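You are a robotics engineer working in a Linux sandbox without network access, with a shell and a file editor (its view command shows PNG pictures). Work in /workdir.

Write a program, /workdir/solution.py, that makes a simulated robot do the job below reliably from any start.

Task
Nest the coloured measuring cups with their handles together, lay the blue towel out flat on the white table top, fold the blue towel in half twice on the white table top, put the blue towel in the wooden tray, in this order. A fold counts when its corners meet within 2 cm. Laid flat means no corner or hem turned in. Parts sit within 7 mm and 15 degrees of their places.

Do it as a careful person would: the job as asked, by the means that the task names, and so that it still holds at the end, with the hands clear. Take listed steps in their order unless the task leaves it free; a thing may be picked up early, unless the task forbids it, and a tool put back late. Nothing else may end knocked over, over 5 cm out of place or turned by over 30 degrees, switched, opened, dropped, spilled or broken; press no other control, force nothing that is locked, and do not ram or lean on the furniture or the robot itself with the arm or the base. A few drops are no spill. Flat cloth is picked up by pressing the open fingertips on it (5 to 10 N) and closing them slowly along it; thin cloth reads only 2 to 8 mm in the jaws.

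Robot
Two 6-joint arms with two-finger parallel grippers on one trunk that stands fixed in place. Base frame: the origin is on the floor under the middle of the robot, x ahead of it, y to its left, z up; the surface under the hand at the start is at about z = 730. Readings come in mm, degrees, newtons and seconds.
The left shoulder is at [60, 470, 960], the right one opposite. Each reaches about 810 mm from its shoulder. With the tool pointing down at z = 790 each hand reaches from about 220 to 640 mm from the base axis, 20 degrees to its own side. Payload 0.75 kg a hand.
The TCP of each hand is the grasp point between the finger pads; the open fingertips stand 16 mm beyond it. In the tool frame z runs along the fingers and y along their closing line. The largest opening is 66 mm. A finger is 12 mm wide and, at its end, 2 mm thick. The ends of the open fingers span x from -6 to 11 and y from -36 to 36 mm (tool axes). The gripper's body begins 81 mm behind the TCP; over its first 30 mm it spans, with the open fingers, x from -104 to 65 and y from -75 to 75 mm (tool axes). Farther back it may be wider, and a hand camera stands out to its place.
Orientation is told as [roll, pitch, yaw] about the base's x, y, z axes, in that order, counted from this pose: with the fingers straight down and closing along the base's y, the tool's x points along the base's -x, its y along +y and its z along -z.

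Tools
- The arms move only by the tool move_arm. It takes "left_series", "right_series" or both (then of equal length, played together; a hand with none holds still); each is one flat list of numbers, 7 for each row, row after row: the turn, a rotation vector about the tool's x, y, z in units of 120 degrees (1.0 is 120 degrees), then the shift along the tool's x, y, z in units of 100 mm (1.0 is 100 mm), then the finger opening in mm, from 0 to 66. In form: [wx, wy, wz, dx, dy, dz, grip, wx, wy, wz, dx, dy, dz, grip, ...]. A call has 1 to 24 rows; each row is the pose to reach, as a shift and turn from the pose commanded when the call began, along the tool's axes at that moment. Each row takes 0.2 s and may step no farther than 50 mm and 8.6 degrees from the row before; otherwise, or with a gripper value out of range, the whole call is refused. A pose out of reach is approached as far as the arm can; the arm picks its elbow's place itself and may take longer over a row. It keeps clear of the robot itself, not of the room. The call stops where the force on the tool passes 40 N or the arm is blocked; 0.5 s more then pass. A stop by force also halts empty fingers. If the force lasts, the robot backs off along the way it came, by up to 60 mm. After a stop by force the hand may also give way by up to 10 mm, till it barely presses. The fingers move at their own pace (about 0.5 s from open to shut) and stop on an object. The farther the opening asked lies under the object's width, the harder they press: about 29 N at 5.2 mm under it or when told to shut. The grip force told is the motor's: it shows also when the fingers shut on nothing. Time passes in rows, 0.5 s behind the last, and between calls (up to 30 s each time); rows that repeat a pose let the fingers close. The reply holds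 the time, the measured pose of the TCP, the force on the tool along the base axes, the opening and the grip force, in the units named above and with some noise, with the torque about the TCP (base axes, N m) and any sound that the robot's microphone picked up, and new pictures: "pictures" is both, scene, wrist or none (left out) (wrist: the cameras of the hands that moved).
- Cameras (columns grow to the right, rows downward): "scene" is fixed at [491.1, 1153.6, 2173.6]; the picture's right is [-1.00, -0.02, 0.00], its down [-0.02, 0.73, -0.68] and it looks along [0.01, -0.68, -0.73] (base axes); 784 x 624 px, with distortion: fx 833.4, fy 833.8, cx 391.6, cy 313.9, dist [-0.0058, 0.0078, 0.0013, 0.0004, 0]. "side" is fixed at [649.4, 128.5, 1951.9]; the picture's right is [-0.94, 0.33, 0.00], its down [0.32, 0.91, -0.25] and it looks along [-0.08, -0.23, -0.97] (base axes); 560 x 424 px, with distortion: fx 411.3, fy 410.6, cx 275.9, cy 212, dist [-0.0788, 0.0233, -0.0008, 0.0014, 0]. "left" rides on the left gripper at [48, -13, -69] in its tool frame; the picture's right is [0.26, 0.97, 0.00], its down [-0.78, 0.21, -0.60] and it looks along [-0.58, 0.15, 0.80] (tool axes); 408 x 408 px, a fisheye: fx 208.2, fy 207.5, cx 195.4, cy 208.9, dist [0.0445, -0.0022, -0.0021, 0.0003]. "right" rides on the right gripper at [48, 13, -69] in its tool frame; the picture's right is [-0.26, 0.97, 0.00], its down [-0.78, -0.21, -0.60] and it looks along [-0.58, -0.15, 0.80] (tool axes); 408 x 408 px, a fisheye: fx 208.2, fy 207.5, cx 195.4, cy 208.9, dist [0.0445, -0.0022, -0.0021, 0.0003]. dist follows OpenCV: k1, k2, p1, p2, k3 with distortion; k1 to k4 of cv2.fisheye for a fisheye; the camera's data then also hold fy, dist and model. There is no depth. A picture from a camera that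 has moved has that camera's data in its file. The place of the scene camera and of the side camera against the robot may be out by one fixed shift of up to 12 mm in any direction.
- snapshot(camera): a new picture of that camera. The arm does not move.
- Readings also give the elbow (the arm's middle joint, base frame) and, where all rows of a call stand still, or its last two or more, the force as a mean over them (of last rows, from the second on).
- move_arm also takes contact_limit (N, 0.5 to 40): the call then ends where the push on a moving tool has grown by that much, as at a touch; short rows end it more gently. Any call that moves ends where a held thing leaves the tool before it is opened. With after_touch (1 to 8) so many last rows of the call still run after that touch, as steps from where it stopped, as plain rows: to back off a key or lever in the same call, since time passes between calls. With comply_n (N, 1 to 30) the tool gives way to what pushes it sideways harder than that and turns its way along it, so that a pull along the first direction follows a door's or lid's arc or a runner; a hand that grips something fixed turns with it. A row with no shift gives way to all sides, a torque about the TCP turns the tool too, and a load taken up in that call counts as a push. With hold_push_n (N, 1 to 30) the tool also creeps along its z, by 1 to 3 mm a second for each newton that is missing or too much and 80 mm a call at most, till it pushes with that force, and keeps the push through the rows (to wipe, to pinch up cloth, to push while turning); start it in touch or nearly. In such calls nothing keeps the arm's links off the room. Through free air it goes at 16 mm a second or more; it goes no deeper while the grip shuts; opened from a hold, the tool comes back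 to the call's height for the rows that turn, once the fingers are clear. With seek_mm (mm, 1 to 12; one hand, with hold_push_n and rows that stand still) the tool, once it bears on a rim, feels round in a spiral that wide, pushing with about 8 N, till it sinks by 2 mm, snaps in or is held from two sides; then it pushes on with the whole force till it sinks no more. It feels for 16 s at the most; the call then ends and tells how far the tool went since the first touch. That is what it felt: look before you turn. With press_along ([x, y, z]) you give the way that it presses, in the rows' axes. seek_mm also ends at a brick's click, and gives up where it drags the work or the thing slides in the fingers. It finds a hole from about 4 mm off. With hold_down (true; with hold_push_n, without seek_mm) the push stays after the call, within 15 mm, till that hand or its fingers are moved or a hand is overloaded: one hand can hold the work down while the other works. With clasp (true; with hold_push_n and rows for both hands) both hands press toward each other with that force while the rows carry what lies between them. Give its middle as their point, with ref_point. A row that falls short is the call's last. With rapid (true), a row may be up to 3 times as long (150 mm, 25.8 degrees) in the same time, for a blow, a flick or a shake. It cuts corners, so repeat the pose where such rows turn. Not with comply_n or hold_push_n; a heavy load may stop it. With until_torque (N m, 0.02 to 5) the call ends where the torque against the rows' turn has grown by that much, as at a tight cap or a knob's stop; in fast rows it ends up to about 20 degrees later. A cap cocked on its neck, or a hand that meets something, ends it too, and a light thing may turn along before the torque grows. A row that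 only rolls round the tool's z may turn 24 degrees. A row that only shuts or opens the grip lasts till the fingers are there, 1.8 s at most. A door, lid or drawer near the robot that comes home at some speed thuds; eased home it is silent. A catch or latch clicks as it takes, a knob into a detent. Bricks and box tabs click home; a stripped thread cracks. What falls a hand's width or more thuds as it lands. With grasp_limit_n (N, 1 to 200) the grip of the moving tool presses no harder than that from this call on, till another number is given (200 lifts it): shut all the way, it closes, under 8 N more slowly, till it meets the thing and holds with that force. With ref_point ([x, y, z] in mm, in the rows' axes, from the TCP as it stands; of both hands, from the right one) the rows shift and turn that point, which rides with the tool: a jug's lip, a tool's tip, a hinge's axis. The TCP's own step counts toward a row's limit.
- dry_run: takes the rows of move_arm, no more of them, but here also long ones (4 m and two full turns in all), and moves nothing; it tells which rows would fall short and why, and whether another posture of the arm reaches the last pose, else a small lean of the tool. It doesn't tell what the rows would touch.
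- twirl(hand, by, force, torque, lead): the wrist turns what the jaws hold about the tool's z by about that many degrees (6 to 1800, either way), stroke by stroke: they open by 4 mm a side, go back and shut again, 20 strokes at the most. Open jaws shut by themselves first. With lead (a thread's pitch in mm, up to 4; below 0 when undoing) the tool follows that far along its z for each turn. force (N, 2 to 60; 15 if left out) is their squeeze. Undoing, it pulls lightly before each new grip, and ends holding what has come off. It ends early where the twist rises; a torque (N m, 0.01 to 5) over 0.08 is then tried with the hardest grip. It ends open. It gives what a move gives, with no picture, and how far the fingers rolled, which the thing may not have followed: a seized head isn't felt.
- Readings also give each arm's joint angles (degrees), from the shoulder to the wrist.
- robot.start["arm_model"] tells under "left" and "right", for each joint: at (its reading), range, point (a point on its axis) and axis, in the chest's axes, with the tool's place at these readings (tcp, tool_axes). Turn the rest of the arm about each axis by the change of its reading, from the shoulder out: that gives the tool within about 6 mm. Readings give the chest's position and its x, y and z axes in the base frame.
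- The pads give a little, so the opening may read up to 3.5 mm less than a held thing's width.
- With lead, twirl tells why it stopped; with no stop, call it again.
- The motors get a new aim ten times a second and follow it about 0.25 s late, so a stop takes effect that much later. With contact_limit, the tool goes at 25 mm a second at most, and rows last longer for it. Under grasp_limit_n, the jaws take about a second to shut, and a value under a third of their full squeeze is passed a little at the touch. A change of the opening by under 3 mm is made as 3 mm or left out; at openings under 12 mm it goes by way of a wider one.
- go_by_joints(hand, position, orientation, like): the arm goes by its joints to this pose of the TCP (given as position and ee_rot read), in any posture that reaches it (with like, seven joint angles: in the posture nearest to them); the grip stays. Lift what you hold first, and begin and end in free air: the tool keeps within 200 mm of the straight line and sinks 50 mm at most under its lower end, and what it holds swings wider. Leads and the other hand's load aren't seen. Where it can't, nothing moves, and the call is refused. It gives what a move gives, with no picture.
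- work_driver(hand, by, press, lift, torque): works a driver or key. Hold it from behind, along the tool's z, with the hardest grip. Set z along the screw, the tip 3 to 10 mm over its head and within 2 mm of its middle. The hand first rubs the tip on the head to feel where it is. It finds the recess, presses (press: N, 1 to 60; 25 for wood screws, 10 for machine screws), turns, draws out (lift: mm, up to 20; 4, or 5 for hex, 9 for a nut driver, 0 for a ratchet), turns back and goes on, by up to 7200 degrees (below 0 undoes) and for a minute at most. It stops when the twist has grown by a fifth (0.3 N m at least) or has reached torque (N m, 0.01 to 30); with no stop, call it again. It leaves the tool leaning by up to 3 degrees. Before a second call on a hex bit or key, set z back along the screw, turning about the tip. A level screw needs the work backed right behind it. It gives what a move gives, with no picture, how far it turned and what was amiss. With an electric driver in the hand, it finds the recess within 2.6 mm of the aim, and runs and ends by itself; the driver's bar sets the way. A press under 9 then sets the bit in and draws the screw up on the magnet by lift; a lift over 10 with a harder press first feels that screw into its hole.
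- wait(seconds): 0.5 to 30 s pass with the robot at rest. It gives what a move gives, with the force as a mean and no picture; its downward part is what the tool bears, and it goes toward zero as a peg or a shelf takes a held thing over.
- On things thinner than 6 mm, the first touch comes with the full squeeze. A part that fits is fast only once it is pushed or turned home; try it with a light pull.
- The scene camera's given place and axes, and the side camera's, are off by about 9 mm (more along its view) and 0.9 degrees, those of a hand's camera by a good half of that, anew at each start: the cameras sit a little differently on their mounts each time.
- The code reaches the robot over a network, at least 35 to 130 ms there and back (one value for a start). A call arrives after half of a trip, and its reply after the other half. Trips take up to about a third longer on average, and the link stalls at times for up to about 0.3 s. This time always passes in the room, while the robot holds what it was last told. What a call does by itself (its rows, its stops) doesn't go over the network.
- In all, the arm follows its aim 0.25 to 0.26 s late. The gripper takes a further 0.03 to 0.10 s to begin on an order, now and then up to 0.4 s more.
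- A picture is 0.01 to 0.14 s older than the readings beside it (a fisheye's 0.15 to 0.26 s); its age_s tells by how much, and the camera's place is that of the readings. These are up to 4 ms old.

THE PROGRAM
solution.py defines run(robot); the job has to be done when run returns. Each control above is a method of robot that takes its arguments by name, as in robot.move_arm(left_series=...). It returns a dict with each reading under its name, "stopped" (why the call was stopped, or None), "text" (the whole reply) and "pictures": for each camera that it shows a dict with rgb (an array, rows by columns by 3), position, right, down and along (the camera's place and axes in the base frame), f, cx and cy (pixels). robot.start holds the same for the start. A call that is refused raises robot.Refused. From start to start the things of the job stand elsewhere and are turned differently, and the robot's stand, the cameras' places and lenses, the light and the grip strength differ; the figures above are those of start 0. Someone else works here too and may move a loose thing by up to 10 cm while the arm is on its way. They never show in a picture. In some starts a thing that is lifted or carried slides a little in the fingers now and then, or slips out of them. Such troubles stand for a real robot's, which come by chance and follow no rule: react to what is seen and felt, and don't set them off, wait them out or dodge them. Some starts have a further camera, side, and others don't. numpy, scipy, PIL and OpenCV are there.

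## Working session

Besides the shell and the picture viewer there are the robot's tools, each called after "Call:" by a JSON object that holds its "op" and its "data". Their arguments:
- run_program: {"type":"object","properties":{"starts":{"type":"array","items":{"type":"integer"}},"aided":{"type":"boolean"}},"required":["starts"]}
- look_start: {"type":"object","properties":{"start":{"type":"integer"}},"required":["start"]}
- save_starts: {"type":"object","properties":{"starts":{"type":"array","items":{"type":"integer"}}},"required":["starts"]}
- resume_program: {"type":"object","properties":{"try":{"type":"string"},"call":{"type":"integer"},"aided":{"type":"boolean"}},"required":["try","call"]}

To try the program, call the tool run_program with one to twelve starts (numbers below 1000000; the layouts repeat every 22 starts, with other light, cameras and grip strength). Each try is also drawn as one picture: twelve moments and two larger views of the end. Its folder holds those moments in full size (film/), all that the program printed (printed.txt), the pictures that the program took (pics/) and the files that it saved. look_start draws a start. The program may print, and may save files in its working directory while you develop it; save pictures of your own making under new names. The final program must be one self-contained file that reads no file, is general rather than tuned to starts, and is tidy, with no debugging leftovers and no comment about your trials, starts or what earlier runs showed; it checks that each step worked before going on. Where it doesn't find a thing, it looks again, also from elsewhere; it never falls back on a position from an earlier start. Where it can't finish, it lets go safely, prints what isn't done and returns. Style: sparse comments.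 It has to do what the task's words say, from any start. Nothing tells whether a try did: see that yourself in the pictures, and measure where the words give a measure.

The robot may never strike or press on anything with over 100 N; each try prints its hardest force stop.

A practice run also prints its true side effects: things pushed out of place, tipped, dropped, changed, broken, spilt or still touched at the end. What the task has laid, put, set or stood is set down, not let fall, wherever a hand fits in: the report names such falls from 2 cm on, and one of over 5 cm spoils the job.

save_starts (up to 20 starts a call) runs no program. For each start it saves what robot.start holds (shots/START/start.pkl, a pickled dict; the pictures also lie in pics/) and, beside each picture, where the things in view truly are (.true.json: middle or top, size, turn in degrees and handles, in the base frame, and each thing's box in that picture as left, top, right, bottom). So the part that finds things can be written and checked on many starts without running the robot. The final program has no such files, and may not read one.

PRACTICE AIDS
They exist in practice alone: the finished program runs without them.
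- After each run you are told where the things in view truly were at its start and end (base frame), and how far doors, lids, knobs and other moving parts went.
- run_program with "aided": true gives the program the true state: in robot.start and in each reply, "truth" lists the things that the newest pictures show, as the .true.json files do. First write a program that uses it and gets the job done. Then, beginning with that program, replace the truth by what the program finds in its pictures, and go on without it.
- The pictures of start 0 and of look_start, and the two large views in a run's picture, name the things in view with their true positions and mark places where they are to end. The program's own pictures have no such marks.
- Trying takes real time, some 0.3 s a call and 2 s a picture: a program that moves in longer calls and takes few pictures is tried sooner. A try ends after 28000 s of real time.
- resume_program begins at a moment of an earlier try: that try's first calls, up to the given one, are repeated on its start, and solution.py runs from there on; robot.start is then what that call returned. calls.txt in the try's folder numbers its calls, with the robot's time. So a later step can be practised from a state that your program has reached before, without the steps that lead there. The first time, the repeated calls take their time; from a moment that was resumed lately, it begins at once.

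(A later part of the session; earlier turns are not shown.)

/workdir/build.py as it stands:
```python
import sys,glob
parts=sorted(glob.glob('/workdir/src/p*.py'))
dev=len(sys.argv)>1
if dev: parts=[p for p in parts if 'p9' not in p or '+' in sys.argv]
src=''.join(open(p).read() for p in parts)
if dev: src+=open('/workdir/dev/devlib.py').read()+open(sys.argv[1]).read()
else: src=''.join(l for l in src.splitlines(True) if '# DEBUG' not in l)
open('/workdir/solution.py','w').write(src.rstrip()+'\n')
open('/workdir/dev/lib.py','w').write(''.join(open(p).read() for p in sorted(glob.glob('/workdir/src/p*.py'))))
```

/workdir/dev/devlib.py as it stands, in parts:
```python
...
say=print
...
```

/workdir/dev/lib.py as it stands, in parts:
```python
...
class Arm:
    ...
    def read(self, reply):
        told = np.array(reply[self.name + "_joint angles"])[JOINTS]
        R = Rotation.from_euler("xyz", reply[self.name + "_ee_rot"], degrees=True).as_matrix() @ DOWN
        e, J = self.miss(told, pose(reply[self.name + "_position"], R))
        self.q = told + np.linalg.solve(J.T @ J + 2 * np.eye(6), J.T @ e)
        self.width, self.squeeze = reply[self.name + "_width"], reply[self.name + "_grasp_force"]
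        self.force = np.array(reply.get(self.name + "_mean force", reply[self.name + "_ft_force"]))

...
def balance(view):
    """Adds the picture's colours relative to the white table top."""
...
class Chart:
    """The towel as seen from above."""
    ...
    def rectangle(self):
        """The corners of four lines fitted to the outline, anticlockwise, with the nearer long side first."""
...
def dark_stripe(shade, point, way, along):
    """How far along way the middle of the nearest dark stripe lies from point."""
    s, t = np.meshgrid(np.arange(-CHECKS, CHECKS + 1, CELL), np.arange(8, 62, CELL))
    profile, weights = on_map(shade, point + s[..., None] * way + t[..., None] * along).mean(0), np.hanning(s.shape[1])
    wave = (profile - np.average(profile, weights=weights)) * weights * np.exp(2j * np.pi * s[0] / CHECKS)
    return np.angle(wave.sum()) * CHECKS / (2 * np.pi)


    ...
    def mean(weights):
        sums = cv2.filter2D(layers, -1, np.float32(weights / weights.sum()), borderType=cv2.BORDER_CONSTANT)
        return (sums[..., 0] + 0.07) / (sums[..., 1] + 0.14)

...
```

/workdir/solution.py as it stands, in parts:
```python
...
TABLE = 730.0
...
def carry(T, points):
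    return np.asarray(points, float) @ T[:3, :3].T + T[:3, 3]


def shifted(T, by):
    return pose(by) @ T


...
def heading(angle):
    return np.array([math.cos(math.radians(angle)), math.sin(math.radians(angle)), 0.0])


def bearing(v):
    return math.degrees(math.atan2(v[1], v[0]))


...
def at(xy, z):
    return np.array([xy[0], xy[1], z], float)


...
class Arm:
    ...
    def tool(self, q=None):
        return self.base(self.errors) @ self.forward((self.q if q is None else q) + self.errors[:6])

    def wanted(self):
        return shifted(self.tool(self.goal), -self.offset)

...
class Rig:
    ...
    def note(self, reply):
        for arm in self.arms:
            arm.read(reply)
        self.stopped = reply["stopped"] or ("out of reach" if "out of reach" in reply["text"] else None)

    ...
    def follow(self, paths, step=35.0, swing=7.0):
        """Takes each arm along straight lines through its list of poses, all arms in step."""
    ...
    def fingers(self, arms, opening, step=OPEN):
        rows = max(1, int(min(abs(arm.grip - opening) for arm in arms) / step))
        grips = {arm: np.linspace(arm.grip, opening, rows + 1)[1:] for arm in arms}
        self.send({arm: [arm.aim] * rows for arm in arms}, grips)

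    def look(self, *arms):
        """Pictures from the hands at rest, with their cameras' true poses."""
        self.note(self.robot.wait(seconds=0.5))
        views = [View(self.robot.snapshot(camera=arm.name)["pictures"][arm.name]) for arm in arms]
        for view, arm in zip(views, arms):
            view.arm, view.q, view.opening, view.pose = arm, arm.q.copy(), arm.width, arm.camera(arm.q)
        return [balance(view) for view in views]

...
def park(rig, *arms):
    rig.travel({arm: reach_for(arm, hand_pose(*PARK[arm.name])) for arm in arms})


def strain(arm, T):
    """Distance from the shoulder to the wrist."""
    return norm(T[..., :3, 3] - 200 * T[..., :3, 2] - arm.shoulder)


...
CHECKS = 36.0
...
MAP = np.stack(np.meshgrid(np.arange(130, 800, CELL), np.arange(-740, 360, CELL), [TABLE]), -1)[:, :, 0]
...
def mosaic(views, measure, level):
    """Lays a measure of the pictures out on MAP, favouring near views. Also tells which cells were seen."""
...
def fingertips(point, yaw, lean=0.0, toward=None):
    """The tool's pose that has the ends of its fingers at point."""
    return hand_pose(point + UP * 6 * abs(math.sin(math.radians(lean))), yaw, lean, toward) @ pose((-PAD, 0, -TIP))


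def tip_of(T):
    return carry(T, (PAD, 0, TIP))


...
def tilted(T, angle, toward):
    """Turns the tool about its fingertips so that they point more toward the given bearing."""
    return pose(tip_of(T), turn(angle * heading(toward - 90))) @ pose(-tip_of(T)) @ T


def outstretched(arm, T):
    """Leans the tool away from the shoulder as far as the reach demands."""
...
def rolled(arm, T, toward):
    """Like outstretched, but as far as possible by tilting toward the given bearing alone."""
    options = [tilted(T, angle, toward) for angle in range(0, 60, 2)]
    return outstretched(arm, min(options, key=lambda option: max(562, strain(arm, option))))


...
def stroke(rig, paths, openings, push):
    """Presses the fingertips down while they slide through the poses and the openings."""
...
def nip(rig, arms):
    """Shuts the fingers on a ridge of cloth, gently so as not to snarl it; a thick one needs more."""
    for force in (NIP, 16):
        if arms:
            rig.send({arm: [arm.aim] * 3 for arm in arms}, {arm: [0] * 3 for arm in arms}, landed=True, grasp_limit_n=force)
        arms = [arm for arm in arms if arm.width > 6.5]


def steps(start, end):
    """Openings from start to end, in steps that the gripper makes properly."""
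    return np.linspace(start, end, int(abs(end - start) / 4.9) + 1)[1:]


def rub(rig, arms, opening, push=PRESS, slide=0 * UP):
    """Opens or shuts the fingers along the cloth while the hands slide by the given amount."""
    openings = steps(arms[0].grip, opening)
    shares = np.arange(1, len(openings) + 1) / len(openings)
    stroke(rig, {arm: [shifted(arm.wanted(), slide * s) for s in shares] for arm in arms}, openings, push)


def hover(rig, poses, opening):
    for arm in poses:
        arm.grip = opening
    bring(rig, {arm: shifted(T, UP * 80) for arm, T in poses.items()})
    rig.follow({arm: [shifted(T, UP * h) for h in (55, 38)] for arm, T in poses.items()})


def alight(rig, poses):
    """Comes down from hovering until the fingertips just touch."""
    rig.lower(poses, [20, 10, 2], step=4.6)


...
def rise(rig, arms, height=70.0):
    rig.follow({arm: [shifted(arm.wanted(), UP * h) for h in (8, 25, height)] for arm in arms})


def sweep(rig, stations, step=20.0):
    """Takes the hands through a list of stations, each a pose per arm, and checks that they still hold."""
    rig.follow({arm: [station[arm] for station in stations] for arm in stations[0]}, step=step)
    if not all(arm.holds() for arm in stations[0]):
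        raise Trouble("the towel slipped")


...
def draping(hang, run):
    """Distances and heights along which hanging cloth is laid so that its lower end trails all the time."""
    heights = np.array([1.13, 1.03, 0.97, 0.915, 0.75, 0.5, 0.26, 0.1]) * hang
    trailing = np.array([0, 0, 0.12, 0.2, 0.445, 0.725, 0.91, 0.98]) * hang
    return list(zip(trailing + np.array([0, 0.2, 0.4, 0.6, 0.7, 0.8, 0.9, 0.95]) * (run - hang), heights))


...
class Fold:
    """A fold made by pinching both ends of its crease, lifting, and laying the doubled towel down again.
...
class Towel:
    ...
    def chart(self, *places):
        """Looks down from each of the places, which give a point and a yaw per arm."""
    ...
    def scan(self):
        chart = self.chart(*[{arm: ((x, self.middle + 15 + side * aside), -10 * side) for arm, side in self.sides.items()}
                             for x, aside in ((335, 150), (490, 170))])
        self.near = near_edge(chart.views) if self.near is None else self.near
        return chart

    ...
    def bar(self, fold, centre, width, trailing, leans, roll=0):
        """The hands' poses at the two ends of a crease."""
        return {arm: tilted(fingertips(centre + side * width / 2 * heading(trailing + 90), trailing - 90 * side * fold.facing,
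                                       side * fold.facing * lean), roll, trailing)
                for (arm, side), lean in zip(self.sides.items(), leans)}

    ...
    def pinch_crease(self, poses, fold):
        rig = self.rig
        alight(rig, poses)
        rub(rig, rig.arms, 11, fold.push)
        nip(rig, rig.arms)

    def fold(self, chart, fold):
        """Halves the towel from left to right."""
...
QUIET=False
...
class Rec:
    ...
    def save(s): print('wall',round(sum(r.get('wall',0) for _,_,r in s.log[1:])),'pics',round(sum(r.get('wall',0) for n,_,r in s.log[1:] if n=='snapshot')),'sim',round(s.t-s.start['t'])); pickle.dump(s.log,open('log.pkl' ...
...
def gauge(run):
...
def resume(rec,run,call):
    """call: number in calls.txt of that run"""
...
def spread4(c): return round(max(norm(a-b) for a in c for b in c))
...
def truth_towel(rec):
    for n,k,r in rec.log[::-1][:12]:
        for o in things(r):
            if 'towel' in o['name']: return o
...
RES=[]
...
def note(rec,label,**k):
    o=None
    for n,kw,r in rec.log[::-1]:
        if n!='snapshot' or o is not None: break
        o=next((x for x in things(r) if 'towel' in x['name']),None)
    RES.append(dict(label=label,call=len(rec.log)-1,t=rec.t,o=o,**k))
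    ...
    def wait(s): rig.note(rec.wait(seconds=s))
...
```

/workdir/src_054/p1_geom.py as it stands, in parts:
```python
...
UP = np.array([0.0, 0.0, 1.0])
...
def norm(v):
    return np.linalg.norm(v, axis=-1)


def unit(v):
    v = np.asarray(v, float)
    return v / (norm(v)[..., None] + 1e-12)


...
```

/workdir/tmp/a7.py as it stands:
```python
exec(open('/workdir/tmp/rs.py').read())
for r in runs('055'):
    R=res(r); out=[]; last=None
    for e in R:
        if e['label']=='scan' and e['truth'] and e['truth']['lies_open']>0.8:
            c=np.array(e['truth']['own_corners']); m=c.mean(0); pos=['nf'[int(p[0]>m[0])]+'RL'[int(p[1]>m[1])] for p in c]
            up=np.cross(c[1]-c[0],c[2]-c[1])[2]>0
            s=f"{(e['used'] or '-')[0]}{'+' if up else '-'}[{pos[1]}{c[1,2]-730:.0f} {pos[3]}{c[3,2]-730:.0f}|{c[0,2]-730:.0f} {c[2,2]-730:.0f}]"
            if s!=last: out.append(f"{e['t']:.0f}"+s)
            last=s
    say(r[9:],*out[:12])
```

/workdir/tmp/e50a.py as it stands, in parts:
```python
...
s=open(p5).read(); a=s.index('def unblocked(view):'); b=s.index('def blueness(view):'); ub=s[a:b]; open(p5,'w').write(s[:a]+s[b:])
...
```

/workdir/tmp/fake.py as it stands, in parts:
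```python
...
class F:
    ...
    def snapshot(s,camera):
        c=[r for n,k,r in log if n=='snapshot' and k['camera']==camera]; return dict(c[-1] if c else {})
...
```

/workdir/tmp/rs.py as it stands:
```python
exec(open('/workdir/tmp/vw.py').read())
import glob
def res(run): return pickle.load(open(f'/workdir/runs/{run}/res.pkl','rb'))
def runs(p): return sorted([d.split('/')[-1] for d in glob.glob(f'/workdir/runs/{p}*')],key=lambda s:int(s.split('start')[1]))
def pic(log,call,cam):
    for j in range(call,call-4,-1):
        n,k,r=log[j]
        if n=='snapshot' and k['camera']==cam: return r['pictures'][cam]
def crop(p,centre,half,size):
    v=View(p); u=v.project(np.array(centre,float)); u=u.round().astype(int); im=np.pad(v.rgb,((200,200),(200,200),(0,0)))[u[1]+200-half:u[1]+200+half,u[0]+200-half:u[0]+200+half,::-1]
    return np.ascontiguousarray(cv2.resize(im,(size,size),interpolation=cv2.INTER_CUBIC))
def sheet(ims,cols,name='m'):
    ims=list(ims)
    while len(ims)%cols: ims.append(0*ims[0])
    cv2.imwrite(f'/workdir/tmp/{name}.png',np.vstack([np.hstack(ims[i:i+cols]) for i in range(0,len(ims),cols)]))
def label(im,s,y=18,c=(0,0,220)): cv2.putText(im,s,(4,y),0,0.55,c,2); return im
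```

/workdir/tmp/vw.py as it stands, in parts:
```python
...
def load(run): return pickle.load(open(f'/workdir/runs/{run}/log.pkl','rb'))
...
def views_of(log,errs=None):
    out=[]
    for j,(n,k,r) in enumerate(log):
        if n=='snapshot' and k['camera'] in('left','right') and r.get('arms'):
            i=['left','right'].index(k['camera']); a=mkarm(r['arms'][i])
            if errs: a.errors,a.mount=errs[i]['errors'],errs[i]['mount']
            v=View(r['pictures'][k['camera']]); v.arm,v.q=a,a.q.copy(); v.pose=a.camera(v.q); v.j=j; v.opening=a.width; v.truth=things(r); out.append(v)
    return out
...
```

```bash
cd /workdir && python3 tmp/a7.py; cat tmp/a3.py; python3 tmp/a3.py | cut -c1-200 | head -60; cat dev/x2.py dev/x1.py; cat tmp/vw.py
```

```text
64 1101F+[nR6 fL1|1 1]
65 600r-[nL1 fR2|1 1] 649F-[nL1 fR12|1 4] 703r-[nL1 fR14|1 1] 748F-[nL1 fR14|1 1]
66 783F+[nR12 fL4|1 1] 1502F+[nR1 fL11|3 1]
67 871r-[nL1 fR1|1 1] 914F-[nL1 fR12|1 5]
68 769F-[fR1 nL4|1 1] 1340r+[fL17 nR2|3 3] 1456F+[fL1 nR2|1 4] 1508r+[fL8 nR1|1 5] 1552F+[fL1 nR1|1 3]
69
70 773F-[nL1 fR14|3 1] 826r-[nL1 fR10|3 3] 874F-[nL1 fR18|2 1] 975F-[nL1 fR20|3 1] 1510r+[nR8 fL17|3 3] 1560F+[nR8 fL1|1 9]
71 952F-[nL1 fR13|5 1] 1004r-[nL1 fR12|6 5] 1051F-[nL1 fR16|1 1]
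72 524r-[nL3 fR3|1 3] 568F-[nL1 fR13|1 3]
73 1110F-[fR7 nL13|1 1]
74 1069r+[nR8 fL2|1 2] 1113F+[nR5 fL1|1 2]
75 740r-[nL1 fR3|1 5] 786F-[nL1 fR7|1 9] 820--[nL1 fR7|1 9]
exec(open('/workdir/tmp/rs.py').read())
rows=[]
for r in runs('055'):
    R=res(r)
    try: G=gauge(r)
    except Exception: continue
    k=None
    for i,e in enumerate(R):
        if e['label'] in('fold1','fold2','trial'): k=e['label']; n=e.get('n',-1)
        if e['label']=='crease': cr=e
        if e['label']=='var': var=e['var']
        if e['label']=='shut' and k!='fold1' and cr['o'] and e['o']:
            a,b=carry(G,cr['o']['own_corners']),carry(G,e['o']['own_corners']); m=cr['ends'].mean(0); al=unit(cr['ends'][1]-cr['ends'][0]); asd=np.cross(UP,al)
            s=(a-m)@asd; s2=(b-m)@asd
            L=[j for j in range(4) if s[j]>0]; Rr=[j for j in range(4) if s[j]<0]
            if len(L)!=2: continue
            # layers: corners 0,3 and 1,2 share a short hem
            lay=[(0,3),(1,2)]; lay.sort(key=lambda p:-(a[list(p),2].sum()+0.1*b[list(p),2].sum()))
            o=[]
            for p in lay:
                l,rr=sorted(p,key=lambda j:-s[j]); o+=[s[l]-s2[l],s2[rr]-s[rr]]
            rows.append((r,k,n,var,e['w'],o)); say(r[9:],k,n,var,e['w'],np.round(o),'z',a[:,2].round()-730,'before',np.round(np.sort(s)))
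64 fold2 -1 (13, 54, 'L') [5.1, 5.1] [27. 45. 27. 17.] z [3. 1. 1. 1.] before [-143. -136.  153.  154.]
65 trial 0 (13, 54, 'T') [3.5, 4.5] [31. 31. 19. 21.] z [1. 2. 1. 1.] before [-144. -118.  152.  160.]
65 trial 1 (9, 66, 'L') [6.4, 12.8] [24. 20. 25. 21.] z [1. 1. 1. 1.] before [-133. -115.  140.  160.]
65 trial 2 (13, 54, 'L') [4.8, 6.4] [21. 18.  8.  4.] z [1. 1. 1. 1.] before [-136. -117.  140.  159.]
65 trial 3 (13, 54, 'L') [3.5, 3.8] [21.  6.  8. 21.] z [1. 1. 1. 1.] before [-144. -131.   83.  134.]
65 trial 4 (5, 66, 'T') [11.5, 4.5] [14. 22. 17. 15.] z [1. 1. 1. 1.] before [-135. -109.  104.  161.]
65 trial 5 (5, 66, 'T') [4.2, 6.1] [ 5. 28. 19. 27.] z [1. 1. 1. 1.] before [-167. -133.   85.  139.]
65 trial 6 (17, 66, 'L') [3.5, 8.0] [32. 21. 11. 21.] z [1. 1. 1. 1.] before [-160. -125.   78.  143.]
65 trial 7 (5, 54, 'T') [0.0, 12.2] [15. 22. 14. 21.] z [1. 1. 1. 1.] before [-142. -108.  125.  164.]
65 trial 8 (9, 66, 'L') [2.6, 10.9] [19. 26. 22. 37.] z [1. 1. 1. 1.] before [-142. -106.  132.  167.]
65 trial 9 (9, 54, 'T') [2.6, 10.9] [24. 18. 23. 15.] z [1. 1. 1. 1.] before [-159. -129.  105.  145.]
65 trial 10 (5, 66, 'L') [0.0, 12.2] [19. 22. 29. 23.] z [1. 1. 1. 1.] before [-163. -129.  110.  145.]
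65 trial 11 (5, 66, 'L') [0.0, 12.2] [25. 19. 33. 19.] z [1. 1. 1. 1.] before [-163. -129.  110.  147.]
65 fold2 -1 (17, 66, 'T') [4.8, 11.8] [25. 19. 23. 19.] z [1. 1. 1. 1.] before [-161. -125.  113.  149.]
66 fold2 -1 (9, 54, 'T') [3.0, 2.6] [18. 20. -5. 21.] z [2. 1. 1. 3.] before [-146. -137.  151.  153.]
66 trial 0 (9, 66, 'L') [13.9, 12.2] [32. 31. 22. 27.] z [ 9.  6.  2. 13.] before [-148. -138.  150.  153.]
66 trial 1 (17, 66, 'T') [3.6, 13.5] [15. 31. 20. 27.] z [ 7.  8.  1. 13.] before [-150. -135.  139.  145.]
66 trial 2 (9, 54, 'T') [3.0, 6.9] [ 7. 21.  9. 21.] z [ 8.  6.  1. 13.] before [-155. -137.  140.  141.]
67 trial 0 (13, 54, 'T') [7.7, 3.4] [14. 28. -0.  7.] z [2. 2. 6. 1.] before [-144. -137.  148.  158.]
67 trial 1 (17, 54, 'T') [6.5, 4.6] [19. 30. 22. 21.] z [2. 1. 7. 1.] before [-143. -130.  127.  151.]
67 trial 2 (5, 66, 'L') [5.5, 4.8] [48. 25. 26. 23.] z [4. 2. 6. 1.] before [-135. -111.  113.  133.]
67 trial 3 (9, 66, 'T') [3.8, 4.8] [16. 28. 16. 26.] z [4. 2. 6. 1.] before [-137. -114.  108.  147.]
67 trial 4 (9, 66, 'L') [3.8, 6.0] [18. 51. 15. 18.] z [3. 1. 6. 1.] before [-126. -112.  118.  160.]
67 trial 5 (17, 66, 'L') [3.8, 5.5] [24. 24. 20. 24.] z [4. 1. 6. 1.] before [-126.  -81.  126.  168.]
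67 trial 6 (5, 66, 'T') [0.0, 12.0] [40. 14. 30. 23.] z [5. 1. 5. 1.] before [-142.  -99.  110.  152.]
67 trial 7 (9, 54, 'L') [2.9, 4.6] [11. 28.  8. 17.] z [4. 1. 5. 1.] before [-143. -109.   99.  149.]
67 trial 8 (5, 66, 'L') [0.0, 13.2] [13. 27. 14. 20.] z [4. 1. 3. 1.] before [-128.  -85.  102.  152.]
67 trial 9 (13, 66, 'L') [2.2, 13.9] [21. 30. 16. 34.] z [5. 1. 3. 1.] before [-131.  -97.  108.  158.]
67 trial 10 (17, 54, 'L') [2.9, 14.9] [19. 23. 12. 26.] z [5. 1. 4. 1.] before [-141. -104.  106.  151.]
67 trial 11 (17, 66, 'L') [0.0, 10.8] [28. 42. 21. 37.] z [5. 3. 5. 1.] before [-141. -102.  111.  149.]
67 fold2 -1 (17, 66, 'L') [0.0, 8.6] [27. 17. 39. 34.] z [5. 1. 2. 1.] before [-138.  -92.  100.  146.]
67 fold2 -1 (13, 66, 'T') [11.5, 8.2] [19. 26. 14. 28.] z [5. 1. 2. 1.] before [-134.  -76.  103.  153.]
68 fold2 -1 (13, 54, 'T') [10.3, 2.3] [17. 29.  2.  6.] z [1. 1. 1. 6.] before [-149. -126.  147.  153.]
68 trial 0 (13, 54, 'T') [4.5, 3.8] [47. 25. 19. 25.] z [1. 2. 7. 1.] before [-150. -143.  145.  147.]
70 fold2 -1 (5, 54, 'L') [2.4, 2.8] [ 1.  9. 29. 17.] z [1. 1. 1. 1.] before [-142. -115.  152.  163.]
70 trial 0 (13, 66, 'L') [5.2, 11.9] [36. 26. 24. 23.] z [5. 1. 1. 3.] before [-139. -131.  153.  154.]
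71 trial 0 (13, 66, 'T') [7.3, 3.9] [41. 32. 38. 28.] z [1. 1. 2. 1.] before [-141. -139.  152.  157.]
71 trial 1 (13, 54, 'T') [4.5, 2.5] [-4. 17. -8.  3.] z [1. 1. 2. 1.] before [-138. -135.  113.  121.]
71 trial 2 (13, 66, 'L') [5.3, 4.8] [ 5. 51.  3. 25.] z [1. 1. 2. 1.] before [-137. -125.  126.  136.]
71 trial 3 (5, 66, 'T') [0.0, 3.9] [21. 13. 21. 16.] z [1. 2. 2. 1.] before [-130.  -90.  140.  152.]
71 trial 4 (13, 66, 'L') [4.2, 4.8] [41.  3. 21. 13.] z [1. 1. 1. 1.] before [-158. -126.  102.  114.]
71 trial 5 (17, 54, 'T') [6.2, 8.4] [33. 24. 25. 18.] z [1. 1. 2. 1.] before [-173. -153.   80.  100.]
71 trial 6 (17, 66, 'T') [4.2, 5.6] [13. 36. 16. 21.] z [1. 1. 1. 1.] before [-129.  -98.  134.  154.]
71 trial 7 (17, 66, 'L') [4.2, 13.7] [18. 11. 20. 16.] z [1. 2. 3. 1.] before [-155. -113.  113.  130.]
71 trial 8 (5, 54, 'L') [2.5, 13.7] [19. 15. 18. 16.] z [1. 2. 1. 1.] before [-160. -124.  117.  132.]
71 trial 9 (13, 66, 'T') [2.8, 11.8] [29. 17. 30. 12.] z [1. 2. 1. 1.] before [-151. -118.  123.  138.]
71 trial 0 (5, 66, 'L') [1.7, 4.5] [45. 46. 42. 34.] z [1. 1. 2. 1.] before [-155. -118.  120.  141.]
71 trial 1 (13, 66, 'L') [1.7, 5.6] [28. 28. 29. 26.] z [1. 1. 2. 1.] before [-146. -101.  115.  143.]
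71 trial 2 (9, 54, 'L') [0.0, 11.5] [18. 24. 21. 25.] z [1. 3. 3. 1.] before [-123.  -80.  140.  168.]
72 fold2 -1 (5, 54, 'T') [2.8, 2.8] [26. 22.  7.  5.] z [1. 2. 1. 1.] before [-145. -117.  152.  159.]
73 trial 0 (13, 54, 'L') [7.0, 10.2] [36. 27. 23. 26.] z [ 2.  1.  1. 14.] before [-150. -144.  145.  153.]
73 trial 1 (5, 66, 'L') [4.2, 7.7] [39. 34. 32. 32.] z [ 2.  1.  1. 16.] before [-144. -139.  131.  153.]
73 trial 2 (5, 54, 'T') [0.0, 12.2] [20. 22. 18. 21.] z [ 3.  1.  1. 15.] before [-141. -138.  123.  150.]
73 trial 3 (17, 66, 'L') [2.9, 4.5] [49. 31. 21. 17.] z [ 3.  1.  1. 14.] before [-142. -140.  122.  150.]
73 trial 4 (9, 54, 'L') [0.0, 2.6] [ 9. 35. 10.  4.] z [ 2.  3.  1. 15.] before [-171. -158.   72.  119.]
73 trial 5 (5, 54, 'L') [0.0, 5.1] [25. 30. -6. 19.] z [ 1.  5.  1. 15.] before [-160. -118.  104.  130.]
73 trial 6 (5, 66, 'L') [0.0, 6.1] [36. 36. 30. 18.] z [ 1.  5.  1. 17.] before [-141.  -87.  118.  153.]
73 trial 7 (5, 66, 'L') [0.0, 6.4] [21. 33. 26. 21.] z [ 1.  4.  1. 16.] before [-165. -107.   86.  126.]
73 trial 8 (17, 54, 'T') [4.2, 11.8] [13.  5. 18. 18.] z [1. 5. 1. 9.] before [-174. -115.   79.  114.]
73 trial 9 (5, 66, 'L') [4.5, 4.2] [31. 30. 20. 17.] z [ 1.  5.  1. 15.] before [-158. -110.  100.  132.]
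RUN,CALL='055_start72',427
def run(robot):
    global QUIET; QUIET=True
    rec=Rec(robot); rig=resume(rec,RUN,CALL); G=gauge(RUN); L,R=rig.arms
    def wait(s): rig.note(rec.wait(seconds=s))
    def corners():
        rec.snapshot(camera='scene'); return carry(G,truth_towel(rec)['own_corners'])
    def ear(name):
        c=corners(); u,v=unit(at(c[2]-c[1],0)),unit(at(c[0]-c[1],0)); dg=unit(u+v); c0=at(c[0]+c[2]-c[1],TABLE)
        say(name,'z',(c[:,2]-730).round(),'sides',round(norm((c[3]-c[0])[:2])),round(norm((c[3]-c[2])[:2]))); return c,dg
    def over(p,dg,yaw,opening):
        T=fingertips(p-25*dg,yaw); hover(rig,{R:T},opening); rig.lower({R:T},[20,10,5]); rig.move(R,fingertips(p+UP*4,yaw),step=5); rig.move(R,fingertips(p+UP*2,yaw))
    def press(n): rig.send({R:R.aims([R.goal]*2,n)},landed=True)
    try:
        rub(rig,rig.arms,52,4); rise(rig,rig.arms); park(rig,L)
        c,dg=ear('start')
        def tip(c): return at(c[3],TABLE)+dg*(12.7-math.sqrt(max(0,12.7**2-min(12.7,c[3,2]-731)**2)))
        for n,t in ((8,1),(15,12)):
            over(tip(c)-10*dg,dg,bearing(dg)+90,3); press(n); wait(t); ear('pressed'); rec.snapshot(camera='right'); rise(rig,[R]); c,dg=ear(f'press {n} {t}'); wait(3); c,dg=ear('later')
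        for to in (22,17,12):
            over(tip(c)-17*dg,dg,bearing(dg)+90,28); 
            stroke(rig,{R:[R.wanted()]*3},[to+3 if to<22 else to,to,to],5); ear('closed'); rec.snapshot(camera='right'); rub(rig,[R],30,3); rise(rig,[R]); c,dg=ear(f'lambda {to}'); rec.snapshot(camera='right')
    except Trouble as e: say(e)
    finally: rec.save()
RUN,CALL='055_start72',427
def run(robot):
    global QUIET; QUIET=True
    rec=Rec(robot); rig=resume(rec,RUN,CALL); G=gauge(RUN); T=Towel(rig,[]); fold=FOLDS[0]
    cr=[e for e in pickle.load(open(f'/workdir/runs/{RUN}/res.pkl','rb')) if e['label']=='crease' and e['call']<CALL][-1]
    ends,leans=cr['ends'],cr['leans']; middle=ends.mean(0); width=norm(ends[1]-ends[0]); al=unit(ends[1]-ends[0]); asd=np.cross(UP,al); lying=bearing(al)+90
    a=carry(G,cr['o']['own_corners']); order=sorted(range(4),key=lambda j:((a[j]-middle)@al>0,(a[j]-middle)@asd<0))
    d,n=heading(-12),heading(78); place=at((340,-25),TABLE)
    def see():
        rec.snapshot(camera='scene'); c=carry(G,truth_towel(rec)['own_corners'])[order]; t=np.array([tip_of(x.tool()) for x in rig.arms])[[0,0,1,1]]
        return ' '.join('%d,%d,%d'%tuple(v) for v in np.c_[(c-t)@d,(c-t)@n,c[:,2]-730].round())
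    def st(s,h,roll=15,share=1,dl=(0,0),dw=4,dz=0,dr=(0,0),tr=-12):
        P=T.bar(fold,place+s*d+UP*h,width+dw,tr,share*leans+dl,roll)
        return {arm:shifted(tilted(rolled(arm,X,tr),r,tr),UP*z) for (arm,X),z,r in zip(P.items(),(0,dz),dr)}
    def wait(s): rig.note(rec.wait(seconds=s))
    base=[(250,202,15),(215,190,15),(185,173,15),(140,140,20)]
    def trial(name,path=base,pause=1.5,step=15,top=(270,225),**k):
        try:
            sweep(rig,[st(200,200,**k),st(*top,**k)],25); pause and wait(pause); h=see()
            sweep(rig,[st(*p,**k) for p in path],step); say(name,'|',h,'|',see(),[x.width for x in rig.arms])
        except Trouble as e: say(name,e)
    try:
        S=[{arm:rolled(arm,X,lying) for arm,X in T.bar(fold,middle+UP*h,width+w,lying,leans).items()} for h,w in ((10,0),(40,2),(218,4))]
        sweep(rig,S); say('up',see()); wait(1.5); say('up',see())
        sweep(rig,[st(190,230,10,tr=(lying-12)/2),st(270,225)]); say('0.0',see())
        for t in range(4): wait(0.5); say('wait',see())
        sweep(rig,[st(*p) for p in base],15); say('first',see())
        trial('base'); trial('nowait',pause=0)
        trial('R+10',dl=(0,10)); trial('R-12',dl=(0,-12)); trial('L-10',dl=(-6,0))
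        trial('w-6',dw=-6); trial('Rlow',dz=-14); trial('Rroll',dr=(0,20))
        trial('fast',step=40); trial('steep',path=[(250,195,15),(230,170,15),(160,130,20)])
        trial('w+12',dw=12); trial('w+20',dw=20); trial('base')
    finally: rec.save()
import sys
exec(open('/workdir/dev/lib.py').read()); exec(open('/workdir/dev/devlib.py').read())
sys.path.insert(0,'/workdir/dev')
from mont import mont
def load(run): return pickle.load(open(f'/workdir/runs/{run}/log.pkl','rb'))
def mkarm(d):
    a=Arm.__new__(Arm); a.offset=np.zeros(3); a.__dict__.update(d); return a
def views_of(log,errs=None):
    out=[]
    for j,(n,k,r) in enumerate(log):
        if n=='snapshot' and k['camera'] in('left','right') and r.get('arms'):
            i=['left','right'].index(k['camera']); a=mkarm(r['arms'][i])
            if errs: a.errors,a.mount=errs[i]['errors'],errs[i]['mount']
            v=View(r['pictures'][k['camera']]); v.arm,v.q=a,a.q.copy(); v.pose=a.camera(v.q); v.j=j; v.opening=a.width; v.truth=things(r); out.append(v)
    return out
def draw(ch,views,truth=None,xr=(760,170),yr=(260,-440),level=TABLE+1,extra=()):
    im=np.stack([mosaic(views,lambda v:np.ascontiguousarray(v.image[...,c]),level)[0] for c in (2,1,0)],-1)
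    xs=np.arange(xr[0],xr[1],-1.); ys=np.arange(yr[0],yr[1],-1.)
    P=np.stack([*np.meshgrid(xs,ys,indexing='ij'),np.zeros((len(xs),len(ys)))],-1)
    im=np.ascontiguousarray(np.uint8((on_map(np.float32(im),P)*190).clip(0,255)))
    px=lambda p:(int(round(yr[0]-p[1])),int(round(xr[0]-p[0])))
    if ch.found:
        cv2.polylines(im,[np.array([px(p) for p in ch.outline])],True,(0,160,0),1)
        for c in ch.corners:
            cv2.line(im,px(c.tip),px(c.tip+40*heading(c.inward)),(0,0,255) if c.square else (0,200,255),2); cv2.putText(im,f'{c.angle:.0f}/{c.blunt:.0f}',px(c.tip),0,0.55,(0,0,0),2)
    if truth is not None:
        for i,p in enumerate(truth): cv2.circle(im,px(p),4,(255,0,255),1); cv2.putText(im,str(i),px(p+[14,14,0]),0,0.6,(255,0,255),2)
    for p in extra: cv2.circle(im,px(p),5,(0,255,255),-1)
    return im
def tcorn(v,G):
    for o in v.truth:
        if 'towel' in o['name']: return carry(G,o['own_corners'])
```

```bash
cd /workdir && cat > tmp/a8.py <<'E'
exec(open('/workdir/tmp/rs.py').read())
import builtins
for r in runs('055'):
    R=res(r); log=None
    for e in R:
        if e['label']=='scan' and e['used']=='F' and e['truth'] and e['truth']['lies_open']>0.96:
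            log=log or load(r); V=[balance(v) for v in views_of(log) if e['call']-9<v.j<=e['call']]
            ch=Chart(V); b=ch.rectangle(); m=b.mean(0); u=unit(b[1]-b[0]+b[2]-b[3]); w=np.cross(UP,u)
            c=np.array(e['truth']['own_corners']); mm=c.mean(0); pos=['nf'[int(p[0]>mm[0])]+'RL'[int(p[1]>mm[1])] for p in c]
            say(r[9:],len(V),pos[0],pos[1],'len',[round(dark_stripe(ch.shade,m+t*w-35*w,u,w),1) for t in(-100,0,100)],'wid',[round(dark_stripe(ch.shade,m+t*u-35*u,w,u),1) for t in(-170,0,170)],norm(np.roll(b,-1,0)-b).round())
E
python3 tmp/a8.py; cat src/p1_geom.py | sed -n 1,100p; grep -n "def park" -A22 src/p4_cups.py; grep -n "def strain" -A6 src/p4_cups.py;  grep -n "def reach_for" -A14 src/p4_cups.py; grep -n "def hand_pose" -A12 src/*.py
```

```text
64 4 nL nR len [np.float64(11.1), np.float64(9.1), np.float64(6.9)] wid [np.float64(3.2), np.float64(5.8), np.float64(4.9)] [426. 283. 426. 281.]
65 4 nR nL len [np.float64(-4.5), np.float64(-6.3), np.float64(-10.9)] wid [np.float64(6.4), np.float64(8.1), np.float64(8.7)] [430. 282. 420. 289.]
65 4 nR nL len [np.float64(-6.1), np.float64(-7.3), np.float64(-8.8)] wid [np.float64(6.7), np.float64(7.2), np.float64(8.4)] [432. 284. 426. 288.]
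66 4 nL nR len [np.float64(8.0), np.float64(7.5), np.float64(6.3)] wid [np.float64(3.8), np.float64(7.9), np.float64(6.6)] [428. 286. 423. 286.]
66 4 nL nR len [np.float64(7.2), np.float64(7.2), np.float64(10.0)] wid [np.float64(6.4), np.float64(7.9), np.float64(6.1)] [434. 287. 426. 286.]
67 4 nR nL len [np.float64(-6.6), np.float64(-7.6), np.float64(-7.8)] wid [np.float64(5.9), np.float64(6.7), np.float64(6.6)] [432. 287. 425. 287.]
68 4 fL fR len [np.float64(8.7), np.float64(6.9), np.float64(5.2)] wid [np.float64(-10.2), np.float64(-7.3), np.float64(-8.2)] [430. 287. 429. 280.]
68 4 fR fL len [np.float64(-10.6), np.float64(-8.3), np.float64(-7.3)] wid [np.float64(-8.3), np.float64(-7.6), np.float64(-9.0)] [432. 282. 427. 286.]
68 4 fR fL len [np.float64(-9.0), np.float64(-8.4), np.float64(-7.7)] wid [np.float64(-8.0), np.float64(-7.5), np.float64(-7.9)] [435. 287. 428. 286.]
70 4 nR nL len [np.float64(-9.3), np.float64(-10.5), np.float64(-14.3)] wid [np.float64(3.1), np.float64(7.3), np.float64(7.3)] [413. 286. 428. 280.]
70 4 nR nL len [np.float64(-6.3), np.float64(-7.7), np.float64(-10.2)] wid [np.float64(2.9), np.float64(6.7), np.float64(7.3)] [431. 287. 426. 276.]
70 4 nR nL len [np.float64(-6.9), np.float64(-7.9), np.float64(-9.6)] wid [np.float64(6.3), np.float64(6.5), np.float64(7.1)] [432. 285. 426. 285.]
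70 4 nL nR len [np.float64(6.9), np.float64(7.2), np.float64(8.3)] wid [np.float64(6.6), np.float64(7.8), np.float64(6.4)] [430. 283. 424. 285.]
71 4 nR nL len [np.float64(-7.9), np.float64(-10.3), np.float64(-5.9)] wid [np.float64(4.8), np.float64(7.1), np.float64(0.3)] [426. 273. 423. 286.]
71 4 nR nL len [np.float64(-6.2), np.float64(-8.0), np.float64(-7.5)] wid [np.float64(6.5), np.float64(7.4), np.float64(7.8)] [433. 286. 426. 287.]
72 4 nR nL len [np.float64(-5.0), np.float64(-7.3), np.float64(-9.6)] wid [np.float64(4.1), np.float64(6.9), np.float64(6.8)] [430. 285. 426. 285.]
73 4 fL fR len [np.float64(7.9), np.float64(7.9), np.float64(7.4)] wid [np.float64(-8.1), np.float64(-6.7), np.float64(-7.9)] [427. 288. 428. 287.]
74 4 nL nR len [np.float64(6.5), np.float64(6.7), np.float64(8.2)] wid [np.float64(6.7), np.float64(8.0), np.float64(6.9)] [433. 287. 427. 287.]
75 4 nR nL len [np.float64(-5.6), np.float64(-8.0), np.float64(-9.4)] wid [np.float64(6.4), np.float64(6.9), np.float64(7.7)] [430. 285. 421. 289.]
"""Nest the measuring cups, spread the towel, fold it twice and put it in the tray.

Lengths are in mm, angles in degrees, poses are 4x4 matrices in the base frame.
"""
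import itertools
import math
import re

import cv2
import numpy as np
from scipy.ndimage import binary_fill_holes, maximum_filter1d
from scipy.spatial.transform import Rotation

TABLE = 730.0
UP = np.array([0.0, 0.0, 1.0])
DOWN = np.diag([-1.0, 1.0, -1.0])
TIP = 14.5
OPEN = 66.0


class Trouble(Exception):
    """A step did not work out."""


# ---------------------------------------------------------------- geometry

def pose(p=(0, 0, 0), R=None):
    T = np.eye(4)
    T[:3, 3] = p
    if R is not None:
        T[:3, :3] = R
    return T


def turn(vector):
    return cv2.Rodrigues(np.radians(np.asarray(vector, float)))[0]


def turn_of(R):
    return Rotation.from_matrix(R).as_rotvec(degrees=True)


def nudge(x):
    return pose(x[:3], turn(x[3:]))


def inv(T):
    return pose(-T[:3, :3].T @ T[:3, 3], T[:3, :3].T)


def carry(T, points):
    return np.asarray(points, float) @ T[:3, :3].T + T[:3, 3]


def shifted(T, by):
    return pose(by) @ T


def blend(A, B, s):
    R = A[:3, :3] @ turn(s * turn_of(A[:3, :3].T @ B[:3, :3]))
    return pose(A[:3, 3] + s * (B[:3, 3] - A[:3, 3]), R)


def gap(A, B):
    return norm(A[:3, 3] - B[:3, 3]), norm(turn_of(A[:3, :3].T @ B[:3, :3]))


def norm(v):
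    return np.linalg.norm(v, axis=-1)


def unit(v):
    v = np.asarray(v, float)
    return v / (norm(v)[..., None] + 1e-12)


def heading(angle):
    return np.array([math.cos(math.radians(angle)), math.sin(math.radians(angle)), 0.0])


def bearing(v):
    return math.degrees(math.atan2(v[1], v[0]))


def wrap(angle):
    return (angle + 180) % 360 - 180


def at(xy, z):
    return np.array([xy[0], xy[1], z], float)


def hand_pose(p, yaw, lean=0.0, toward=None):
    """Fingers down, camera looking toward yaw; the fingertips lean toward the given bearing."""
    axis = heading((yaw if toward is None else toward) - 90)
    return pose(p, turn(axis * lean) @ turn(UP * yaw) @ DOWN)


def sample(image, uv):
    uv = np.asarray(uv, np.float32)
30:def park(rig, *arms):
31-    rig.travel({arm: reach_for(arm, hand_pose(*PARK[arm.name])) for arm in arms})
32-
33-
34-def strain(arm, T):
35-    """Distance from the shoulder to the wrist."""
36-    return norm(T[..., :3, 3] - 200 * T[..., :3, 2] - arm.shoulder)
37-
38-
39-class Pinch:
40-    """A way to hold a cup by its wall: where on the rim, with the cup on which side, and how much the hand leans."""
41-
42-    def __init__(self, cup, azimuth, side, lean):
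43-        self.lean, self.spot = lean, (azimuth, side)
44-        self.handle_hidden = abs(side * (azimuth - 180) + 70)
45-        wall = heading(azimuth) * (cup.radius - WALL / 2) + UP * (cup.height - BITE)
46-        self.hand = hand_pose(wall, azimuth + 90 * side, lean) @ pose((-PAD, 0, -TIP))
47-        self.outer_finger = heading(azimuth) * (cup.radius + 10)
48-        back, inward = -heading(azimuth + 90 * side), -heading(azimuth)
49-        self.peek = back * 5 + inward * cup.radius / 2 + UP * 100
50-        self.aside = back * 15 + inward * (cup.radius + 42) + UP * 80
51-
52-    def over(self, T):
34:def strain(arm, T):
35-    """Distance from the shoulder to the wrist."""
36-    return norm(T[..., :3, 3] - 200 * T[..., :3, 2] - arm.shoulder)
37-
38-
39-class Pinch:
40-    """A way to hold a cup by its wall: where on the rim, with the cup on which side, and how much the hand leans."""
17:def reach_for(arm, target):
18-    return arm.solve(target, arm.seed(target))
19-
20-
21-def go(rig, arm, target):
22-    q = arm.solve(target)
23-    if q is None or np.abs(q - arm.goal).max() > 60:
24-        q = reach_for(arm, target)
25-    if q is None:
26-        raise Trouble(f"the {arm.name} hand cannot reach {target[:3, 3].round()}")
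27-    rig.travel({arm: q})
28-
29-
30-def park(rig, *arms):
31-    rig.travel({arm: reach_for(arm, hand_pose(*PARK[arm.name])) for arm in arms})
src/p1_geom.py:93:def hand_pose(p, yaw, lean=0.0, toward=None):
src/p1_geom.py-94-    """Fingers down, camera looking toward yaw; the fingertips lean toward the given bearing."""
src/p1_geom.py-95-    axis = heading((yaw if toward is None else toward) - 90)
src/p1_geom.py-96-    return pose(p, turn(axis * lean) @ turn(UP * yaw) @ DOWN)
src/p1_geom.py-97-
src/p1_geom.py-98-
src/p1_geom.py-99-def sample(image, uv):
src/p1_geom.py-100-    uv = np.asarray(uv, np.float32)
src/p1_geom.py-101-    return cv2.remap(image, uv[..., 0], uv[..., 1], cv2.INTER_LINEAR)
src/p1_geom.py-102-
src/p1_geom.py-103-
src/p1_geom.py-104-class View:
src/p1_geom.py-105-    """A picture with its lens and the pose of its camera."""
```

```bash
cd /workdir && mkdir -p tmp/q && cat > dev/ybase.py <<'E'
import os,glob,traceback
RUN,CALL='055_start72',427
def pop():
    for f in sorted(glob.glob('/workdir/tmp/q/*.todo')):
        try: os.rename(f,f[:-5]+'.done'); return open(f[:-5]+'.done').read()
        except OSError: pass
class Lab(Towel):
    def setup(s,rec):
        s.rec=rec; s.G=gauge(RUN); s.heights=np.zeros(MAP.shape[:2],np.float32); s.lane=(-400,200); s.near=205
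    def corners(s):
        s.rec.snapshot(camera='scene'); return carry(s.G,truth_towel(s.rec)['own_corners'])
    def tell(s,name,d=None):
        c=s.corners(); o=truth_towel(s.rec)
        if d is None: say(name,round(s.rec.t),'h',round(norm(c[0]-c[3])),round(norm(c[1]-c[2])),'|',round(norm(c[0]-c[1])),round(norm(c[2]-c[3])),(c-[0,0,730]).round().astype(int).tolist(),'top',o['top_z']); return c
        m=c[:3].mean(0); say(name,round(s.rec.t),'q',spread4(c),'q3',spread4(c[:3]),np.c_[(c-m)@heading(d),(c-m)@heading(d+90),c[:,2]-730].round().astype(int).tolist(),'top',o['top_z'],[a.width for a in s.rig.arms]); return c
    def shot(s,name,*cams):
        s.rig.note(s.rec.wait(seconds=0.5))
        for c in cams: s.rec.snapshot(camera=c)
        note(s.rec,name,tips=[tip_of(a.tool()) for a in s.rig.arms],w=[a.width for a in s.rig.arms])
    def reopen(s):
        rub(s.rig,s.rig.arms,52,4); rise(s.rig,s.rig.arms)
    def long_fold(s,chart,place=(360,-90),opening=50,push=6,inset=24,lean=10):
        rig=s.rig; fold=Fold(opening,push,(inset,inset),1,place,0,0,[(100,150,10,1),(185,145,15,1),(172,126,15,1),(142,113,15,1),(115,96,18,1),(70,62,22,1),(20,12,22,1)])
        box=np.roll(chart.rectangle(),1,0)
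        ends=np.array([box[0]+box[1],box[2]+box[3]])/2; along=unit(ends[1]-ends[0]); aside=np.cross(UP,along)
        stripe=math.copysign(7.2,dark_stripe(chart.shade,ends.mean(0)-35*along,aside,along))
        ends+=np.outer([inset,-inset],along); width=norm(ends[1]-ends[0]); leans=np.array([lean,lean])
        hover(rig,s.bar(fold,ends.mean(0),width,bearing(aside),leans),opening)
        shade=mosaic(rig.look(*rig.arms),blueness,TABLE+2)[0]
        shifts=np.array([dark_stripe(shade,end,aside,way*along) for end,way in zip(ends,(1,-1))])-stripe
        ends+=np.outer(((shifts+CHECKS/2)%CHECKS-CHECKS/2).clip(-9,9),aside); say('shifts',shifts)
        middle,lying=ends.mean(0),bearing(ends[1]-ends[0])+90
        s.pinch_crease(s.bar(fold,middle,width,lying,leans),fold); say('jaws',[a.width for a in rig.arms])
        d=heading(lying); place=at(place,TABLE)
        st=[(middle+UP*h,width+w,lying,leans,0) for h,w in((10,0),(40,2),(138,4))]+[(place+x*d+UP*h,width+4,lying,leans,roll) for x,h,roll,_ in fold.stations]
        st=[{arm:rolled(arm,T,lying) for arm,T in s.bar(fold,*x).items()} for x in st]
        sweep(rig,st[:5]); s.shot('hang1','scene'); sweep(rig,st[5:],15); s.shot('land1','scene','right')
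        rig.fingers(rig.arms,24)
        rig.follow({arm:[outstretched(arm,shifted(T,UP*h-x*d)) for x,h in((22,14),(34,70))] for arm,T in st[-1].items()},step=15)
    def mid_pinch(s,chart,opening=66,push=9,inset=65,relax=True):
        rig,R=s.rig,s.rig.right; box=chart.rectangle(); park(rig,rig.left)
        ends=np.array([box[0]+box[1],box[2]+box[3]])/2; along=unit(ends[1]-ends[0]); aside=np.cross(UP,along)
        stripe=math.copysign(7.5,dark_stripe(chart.shade,ends.mean(0)-35*along,aside,along))
        p=ends[0]+inset*along; yaw=bearing(along); lean=next(l for l in range(0,40,2) if strain(R,fingertips(p,yaw,l))<556)
        hover(rig,{R:fingertips(p,yaw,lean)},opening)
        shade=mosaic(rig.look(R),blueness,TABLE+4)[0]
        sh=dark_stripe(shade,p-20*along,aside,along)-stripe; p=p+aside*np.clip((sh+18)%36-18,-9,9); say('shift',round(sh,1),'lean',lean,'box',norm(np.roll(box,-1,0)-box))
        alight(rig,{R:fingertips(p+UP*1,yaw,lean)})
        if relax: rub(rig,[R],21,push); rub(rig,[R],11,1)
        else: rub(rig,[R],11,push)
        nip(rig,[R]); s.shot('shut2','right'); say('jaw',R.width,R.squeeze)
        return p,yaw,lean
    def one_drape(s,p,yaw,lean,place,trailing,way):
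        rig,R=s.rig,s.rig.right; d=heading(trailing)
        S=[(190,230,10),(270,225,15),(250,202,15),(215,190,15),(185,173,15),(140,140,20),(70,70,22),(20,10,25)]
        st=[{R:outstretched(R,fingertips(p+UP*h,yaw,lean))} for h in(10,40,215)]
        st+=[{R:rolled(R,tilted(fingertips(at(place,TABLE)+x*d+UP*h,trailing-90*way),roll,trailing),trailing)} for x,h,roll in S]
        sweep(rig,st[:5]); s.shot('hang2','scene'); sweep(rig,st[5:],15); s.shot('land2','scene','right'); s.tell('landed',trailing)
        s.unhand(trailing)
    def unhand(s,trailing):
        rig,R=s.rig,s.rig.right; T=R.wanted(); rig.fingers([R],24)
        rig.follow({R:[outstretched(R,shifted(T,UP*h-x*heading(trailing))) for x,h in((22,14),(34,70))]},step=15)
    def edge_pose(s,pin,inward,opening,high,most):
        opening=max(opening,high+2); roll=min(most,math.degrees(math.asin(high/opening)))
        between=-math.cos(math.radians(roll))*heading(inward)+math.sin(math.radians(roll))*UP
        return tilted(fingertips(pin+between*opening/2,inward-90),roll,inward)
    def edge_grasp(s,edge,inward,depth,opening,high,most,push):
        rig,R=s.rig,s.rig.right; pin=edge+depth*heading(inward); P=lambda o:s.edge_pose(pin,inward,o,high,most)
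        hover(rig,{R:P(opening)},opening); alight(rig,{R:P(opening)}); s.shot('edge0','right')
        os_=steps(opening,12); stroke(rig,{R:[shifted(P(o),UP*2) for o in os_]},os_,push); nip(rig,[R]); s.shot('edge1','right'); say('edge jaw',R.width,R.squeeze)
        return pin
    def carry_back(s,pin,inward,depth,roll=25):
        rig,R=s.rig,s.rig.right; d=heading(inward); hang=215-depth+3; P=lambda x,h,r=roll:rolled(R,tilted(fingertips(pin+x*d+UP*h,inward-90),r,inward),inward)
        sweep(rig,[{R:shifted(R.wanted(),UP*12)}]+[{R:P(x,h,15)} for x,h in((15,70),(70,170),(hang,hang+50))]); s.shot('hang3','scene')
        sweep(rig,[{R:P(hang+20-x,h,15+10*(h<100))} for x,h in draping(hang,hang+20)]+[{R:P(0,10)}],15); s.shot('land3','scene','right')
        s.unhand(inward)
def run(robot):
    global QUIET; QUIET=True
    rec=Rec(robot); rig=resume(rec,RUN,CALL); T=Lab(rig,[]); T.setup(rec); code=pop(); t0=time.time()
    try: exec(code,dict(globals(),T=T,rig=rig,rec=rec,L=rig.left,R=rig.right))
    except Exception as e: say(traceback.format_exc()[-500:])
    finally: rec.save(); pickle.dump(RES,open('res.pkl','wb')); say('clock',round(t0)%10000,round(time.time())%10000)
E
cat > tmp/q/01.todo <<'E'
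T.reopen(); ch=T.scan(); T.tell('flat'); T.long_fold(ch); ch=T.scan(); T.tell('half')
p,yaw,lean=T.mid_pinch(ch); T.one_drape(p,yaw,lean,(430,-230),80,1); T.tell('quarter',80)
for depth,opening,high,most,push in((18,32,7,45,4),(36,52,6,20,5)):
    ch=T.scan(); b=ch.rectangle(); k=min(range(4),key=lambda k:(b[k]+b[k-3])[1]); inward=bearing(b[k-3]-b[k])+90; say('box',norm(np.roll(b,-1,0)-b))
    park(rig,L); pin=T.edge_grasp((b[k]+b[k-3])/2,inward,depth,opening,high,most,push); T.carry_back(pin,inward,depth); T.tell(f'moved {depth}',80)
T.scan()
E
cat > tmp/q/02.todo <<'E'
T.reopen(); ch=T.scan(); T.long_fold(ch,inset=30); ch=T.scan(); T.tell('half')
p,yaw,lean=T.mid_pinch(ch,inset=55,relax=False); T.one_drape(p,yaw,lean,(430,-230),80,1); T.tell('quarter',80)
T.scan()
E
python3 build.py dev/ybase.py && python3 -c "import ast;ast.parse(open('solution.py').read())"
```

```text
(no output)
```

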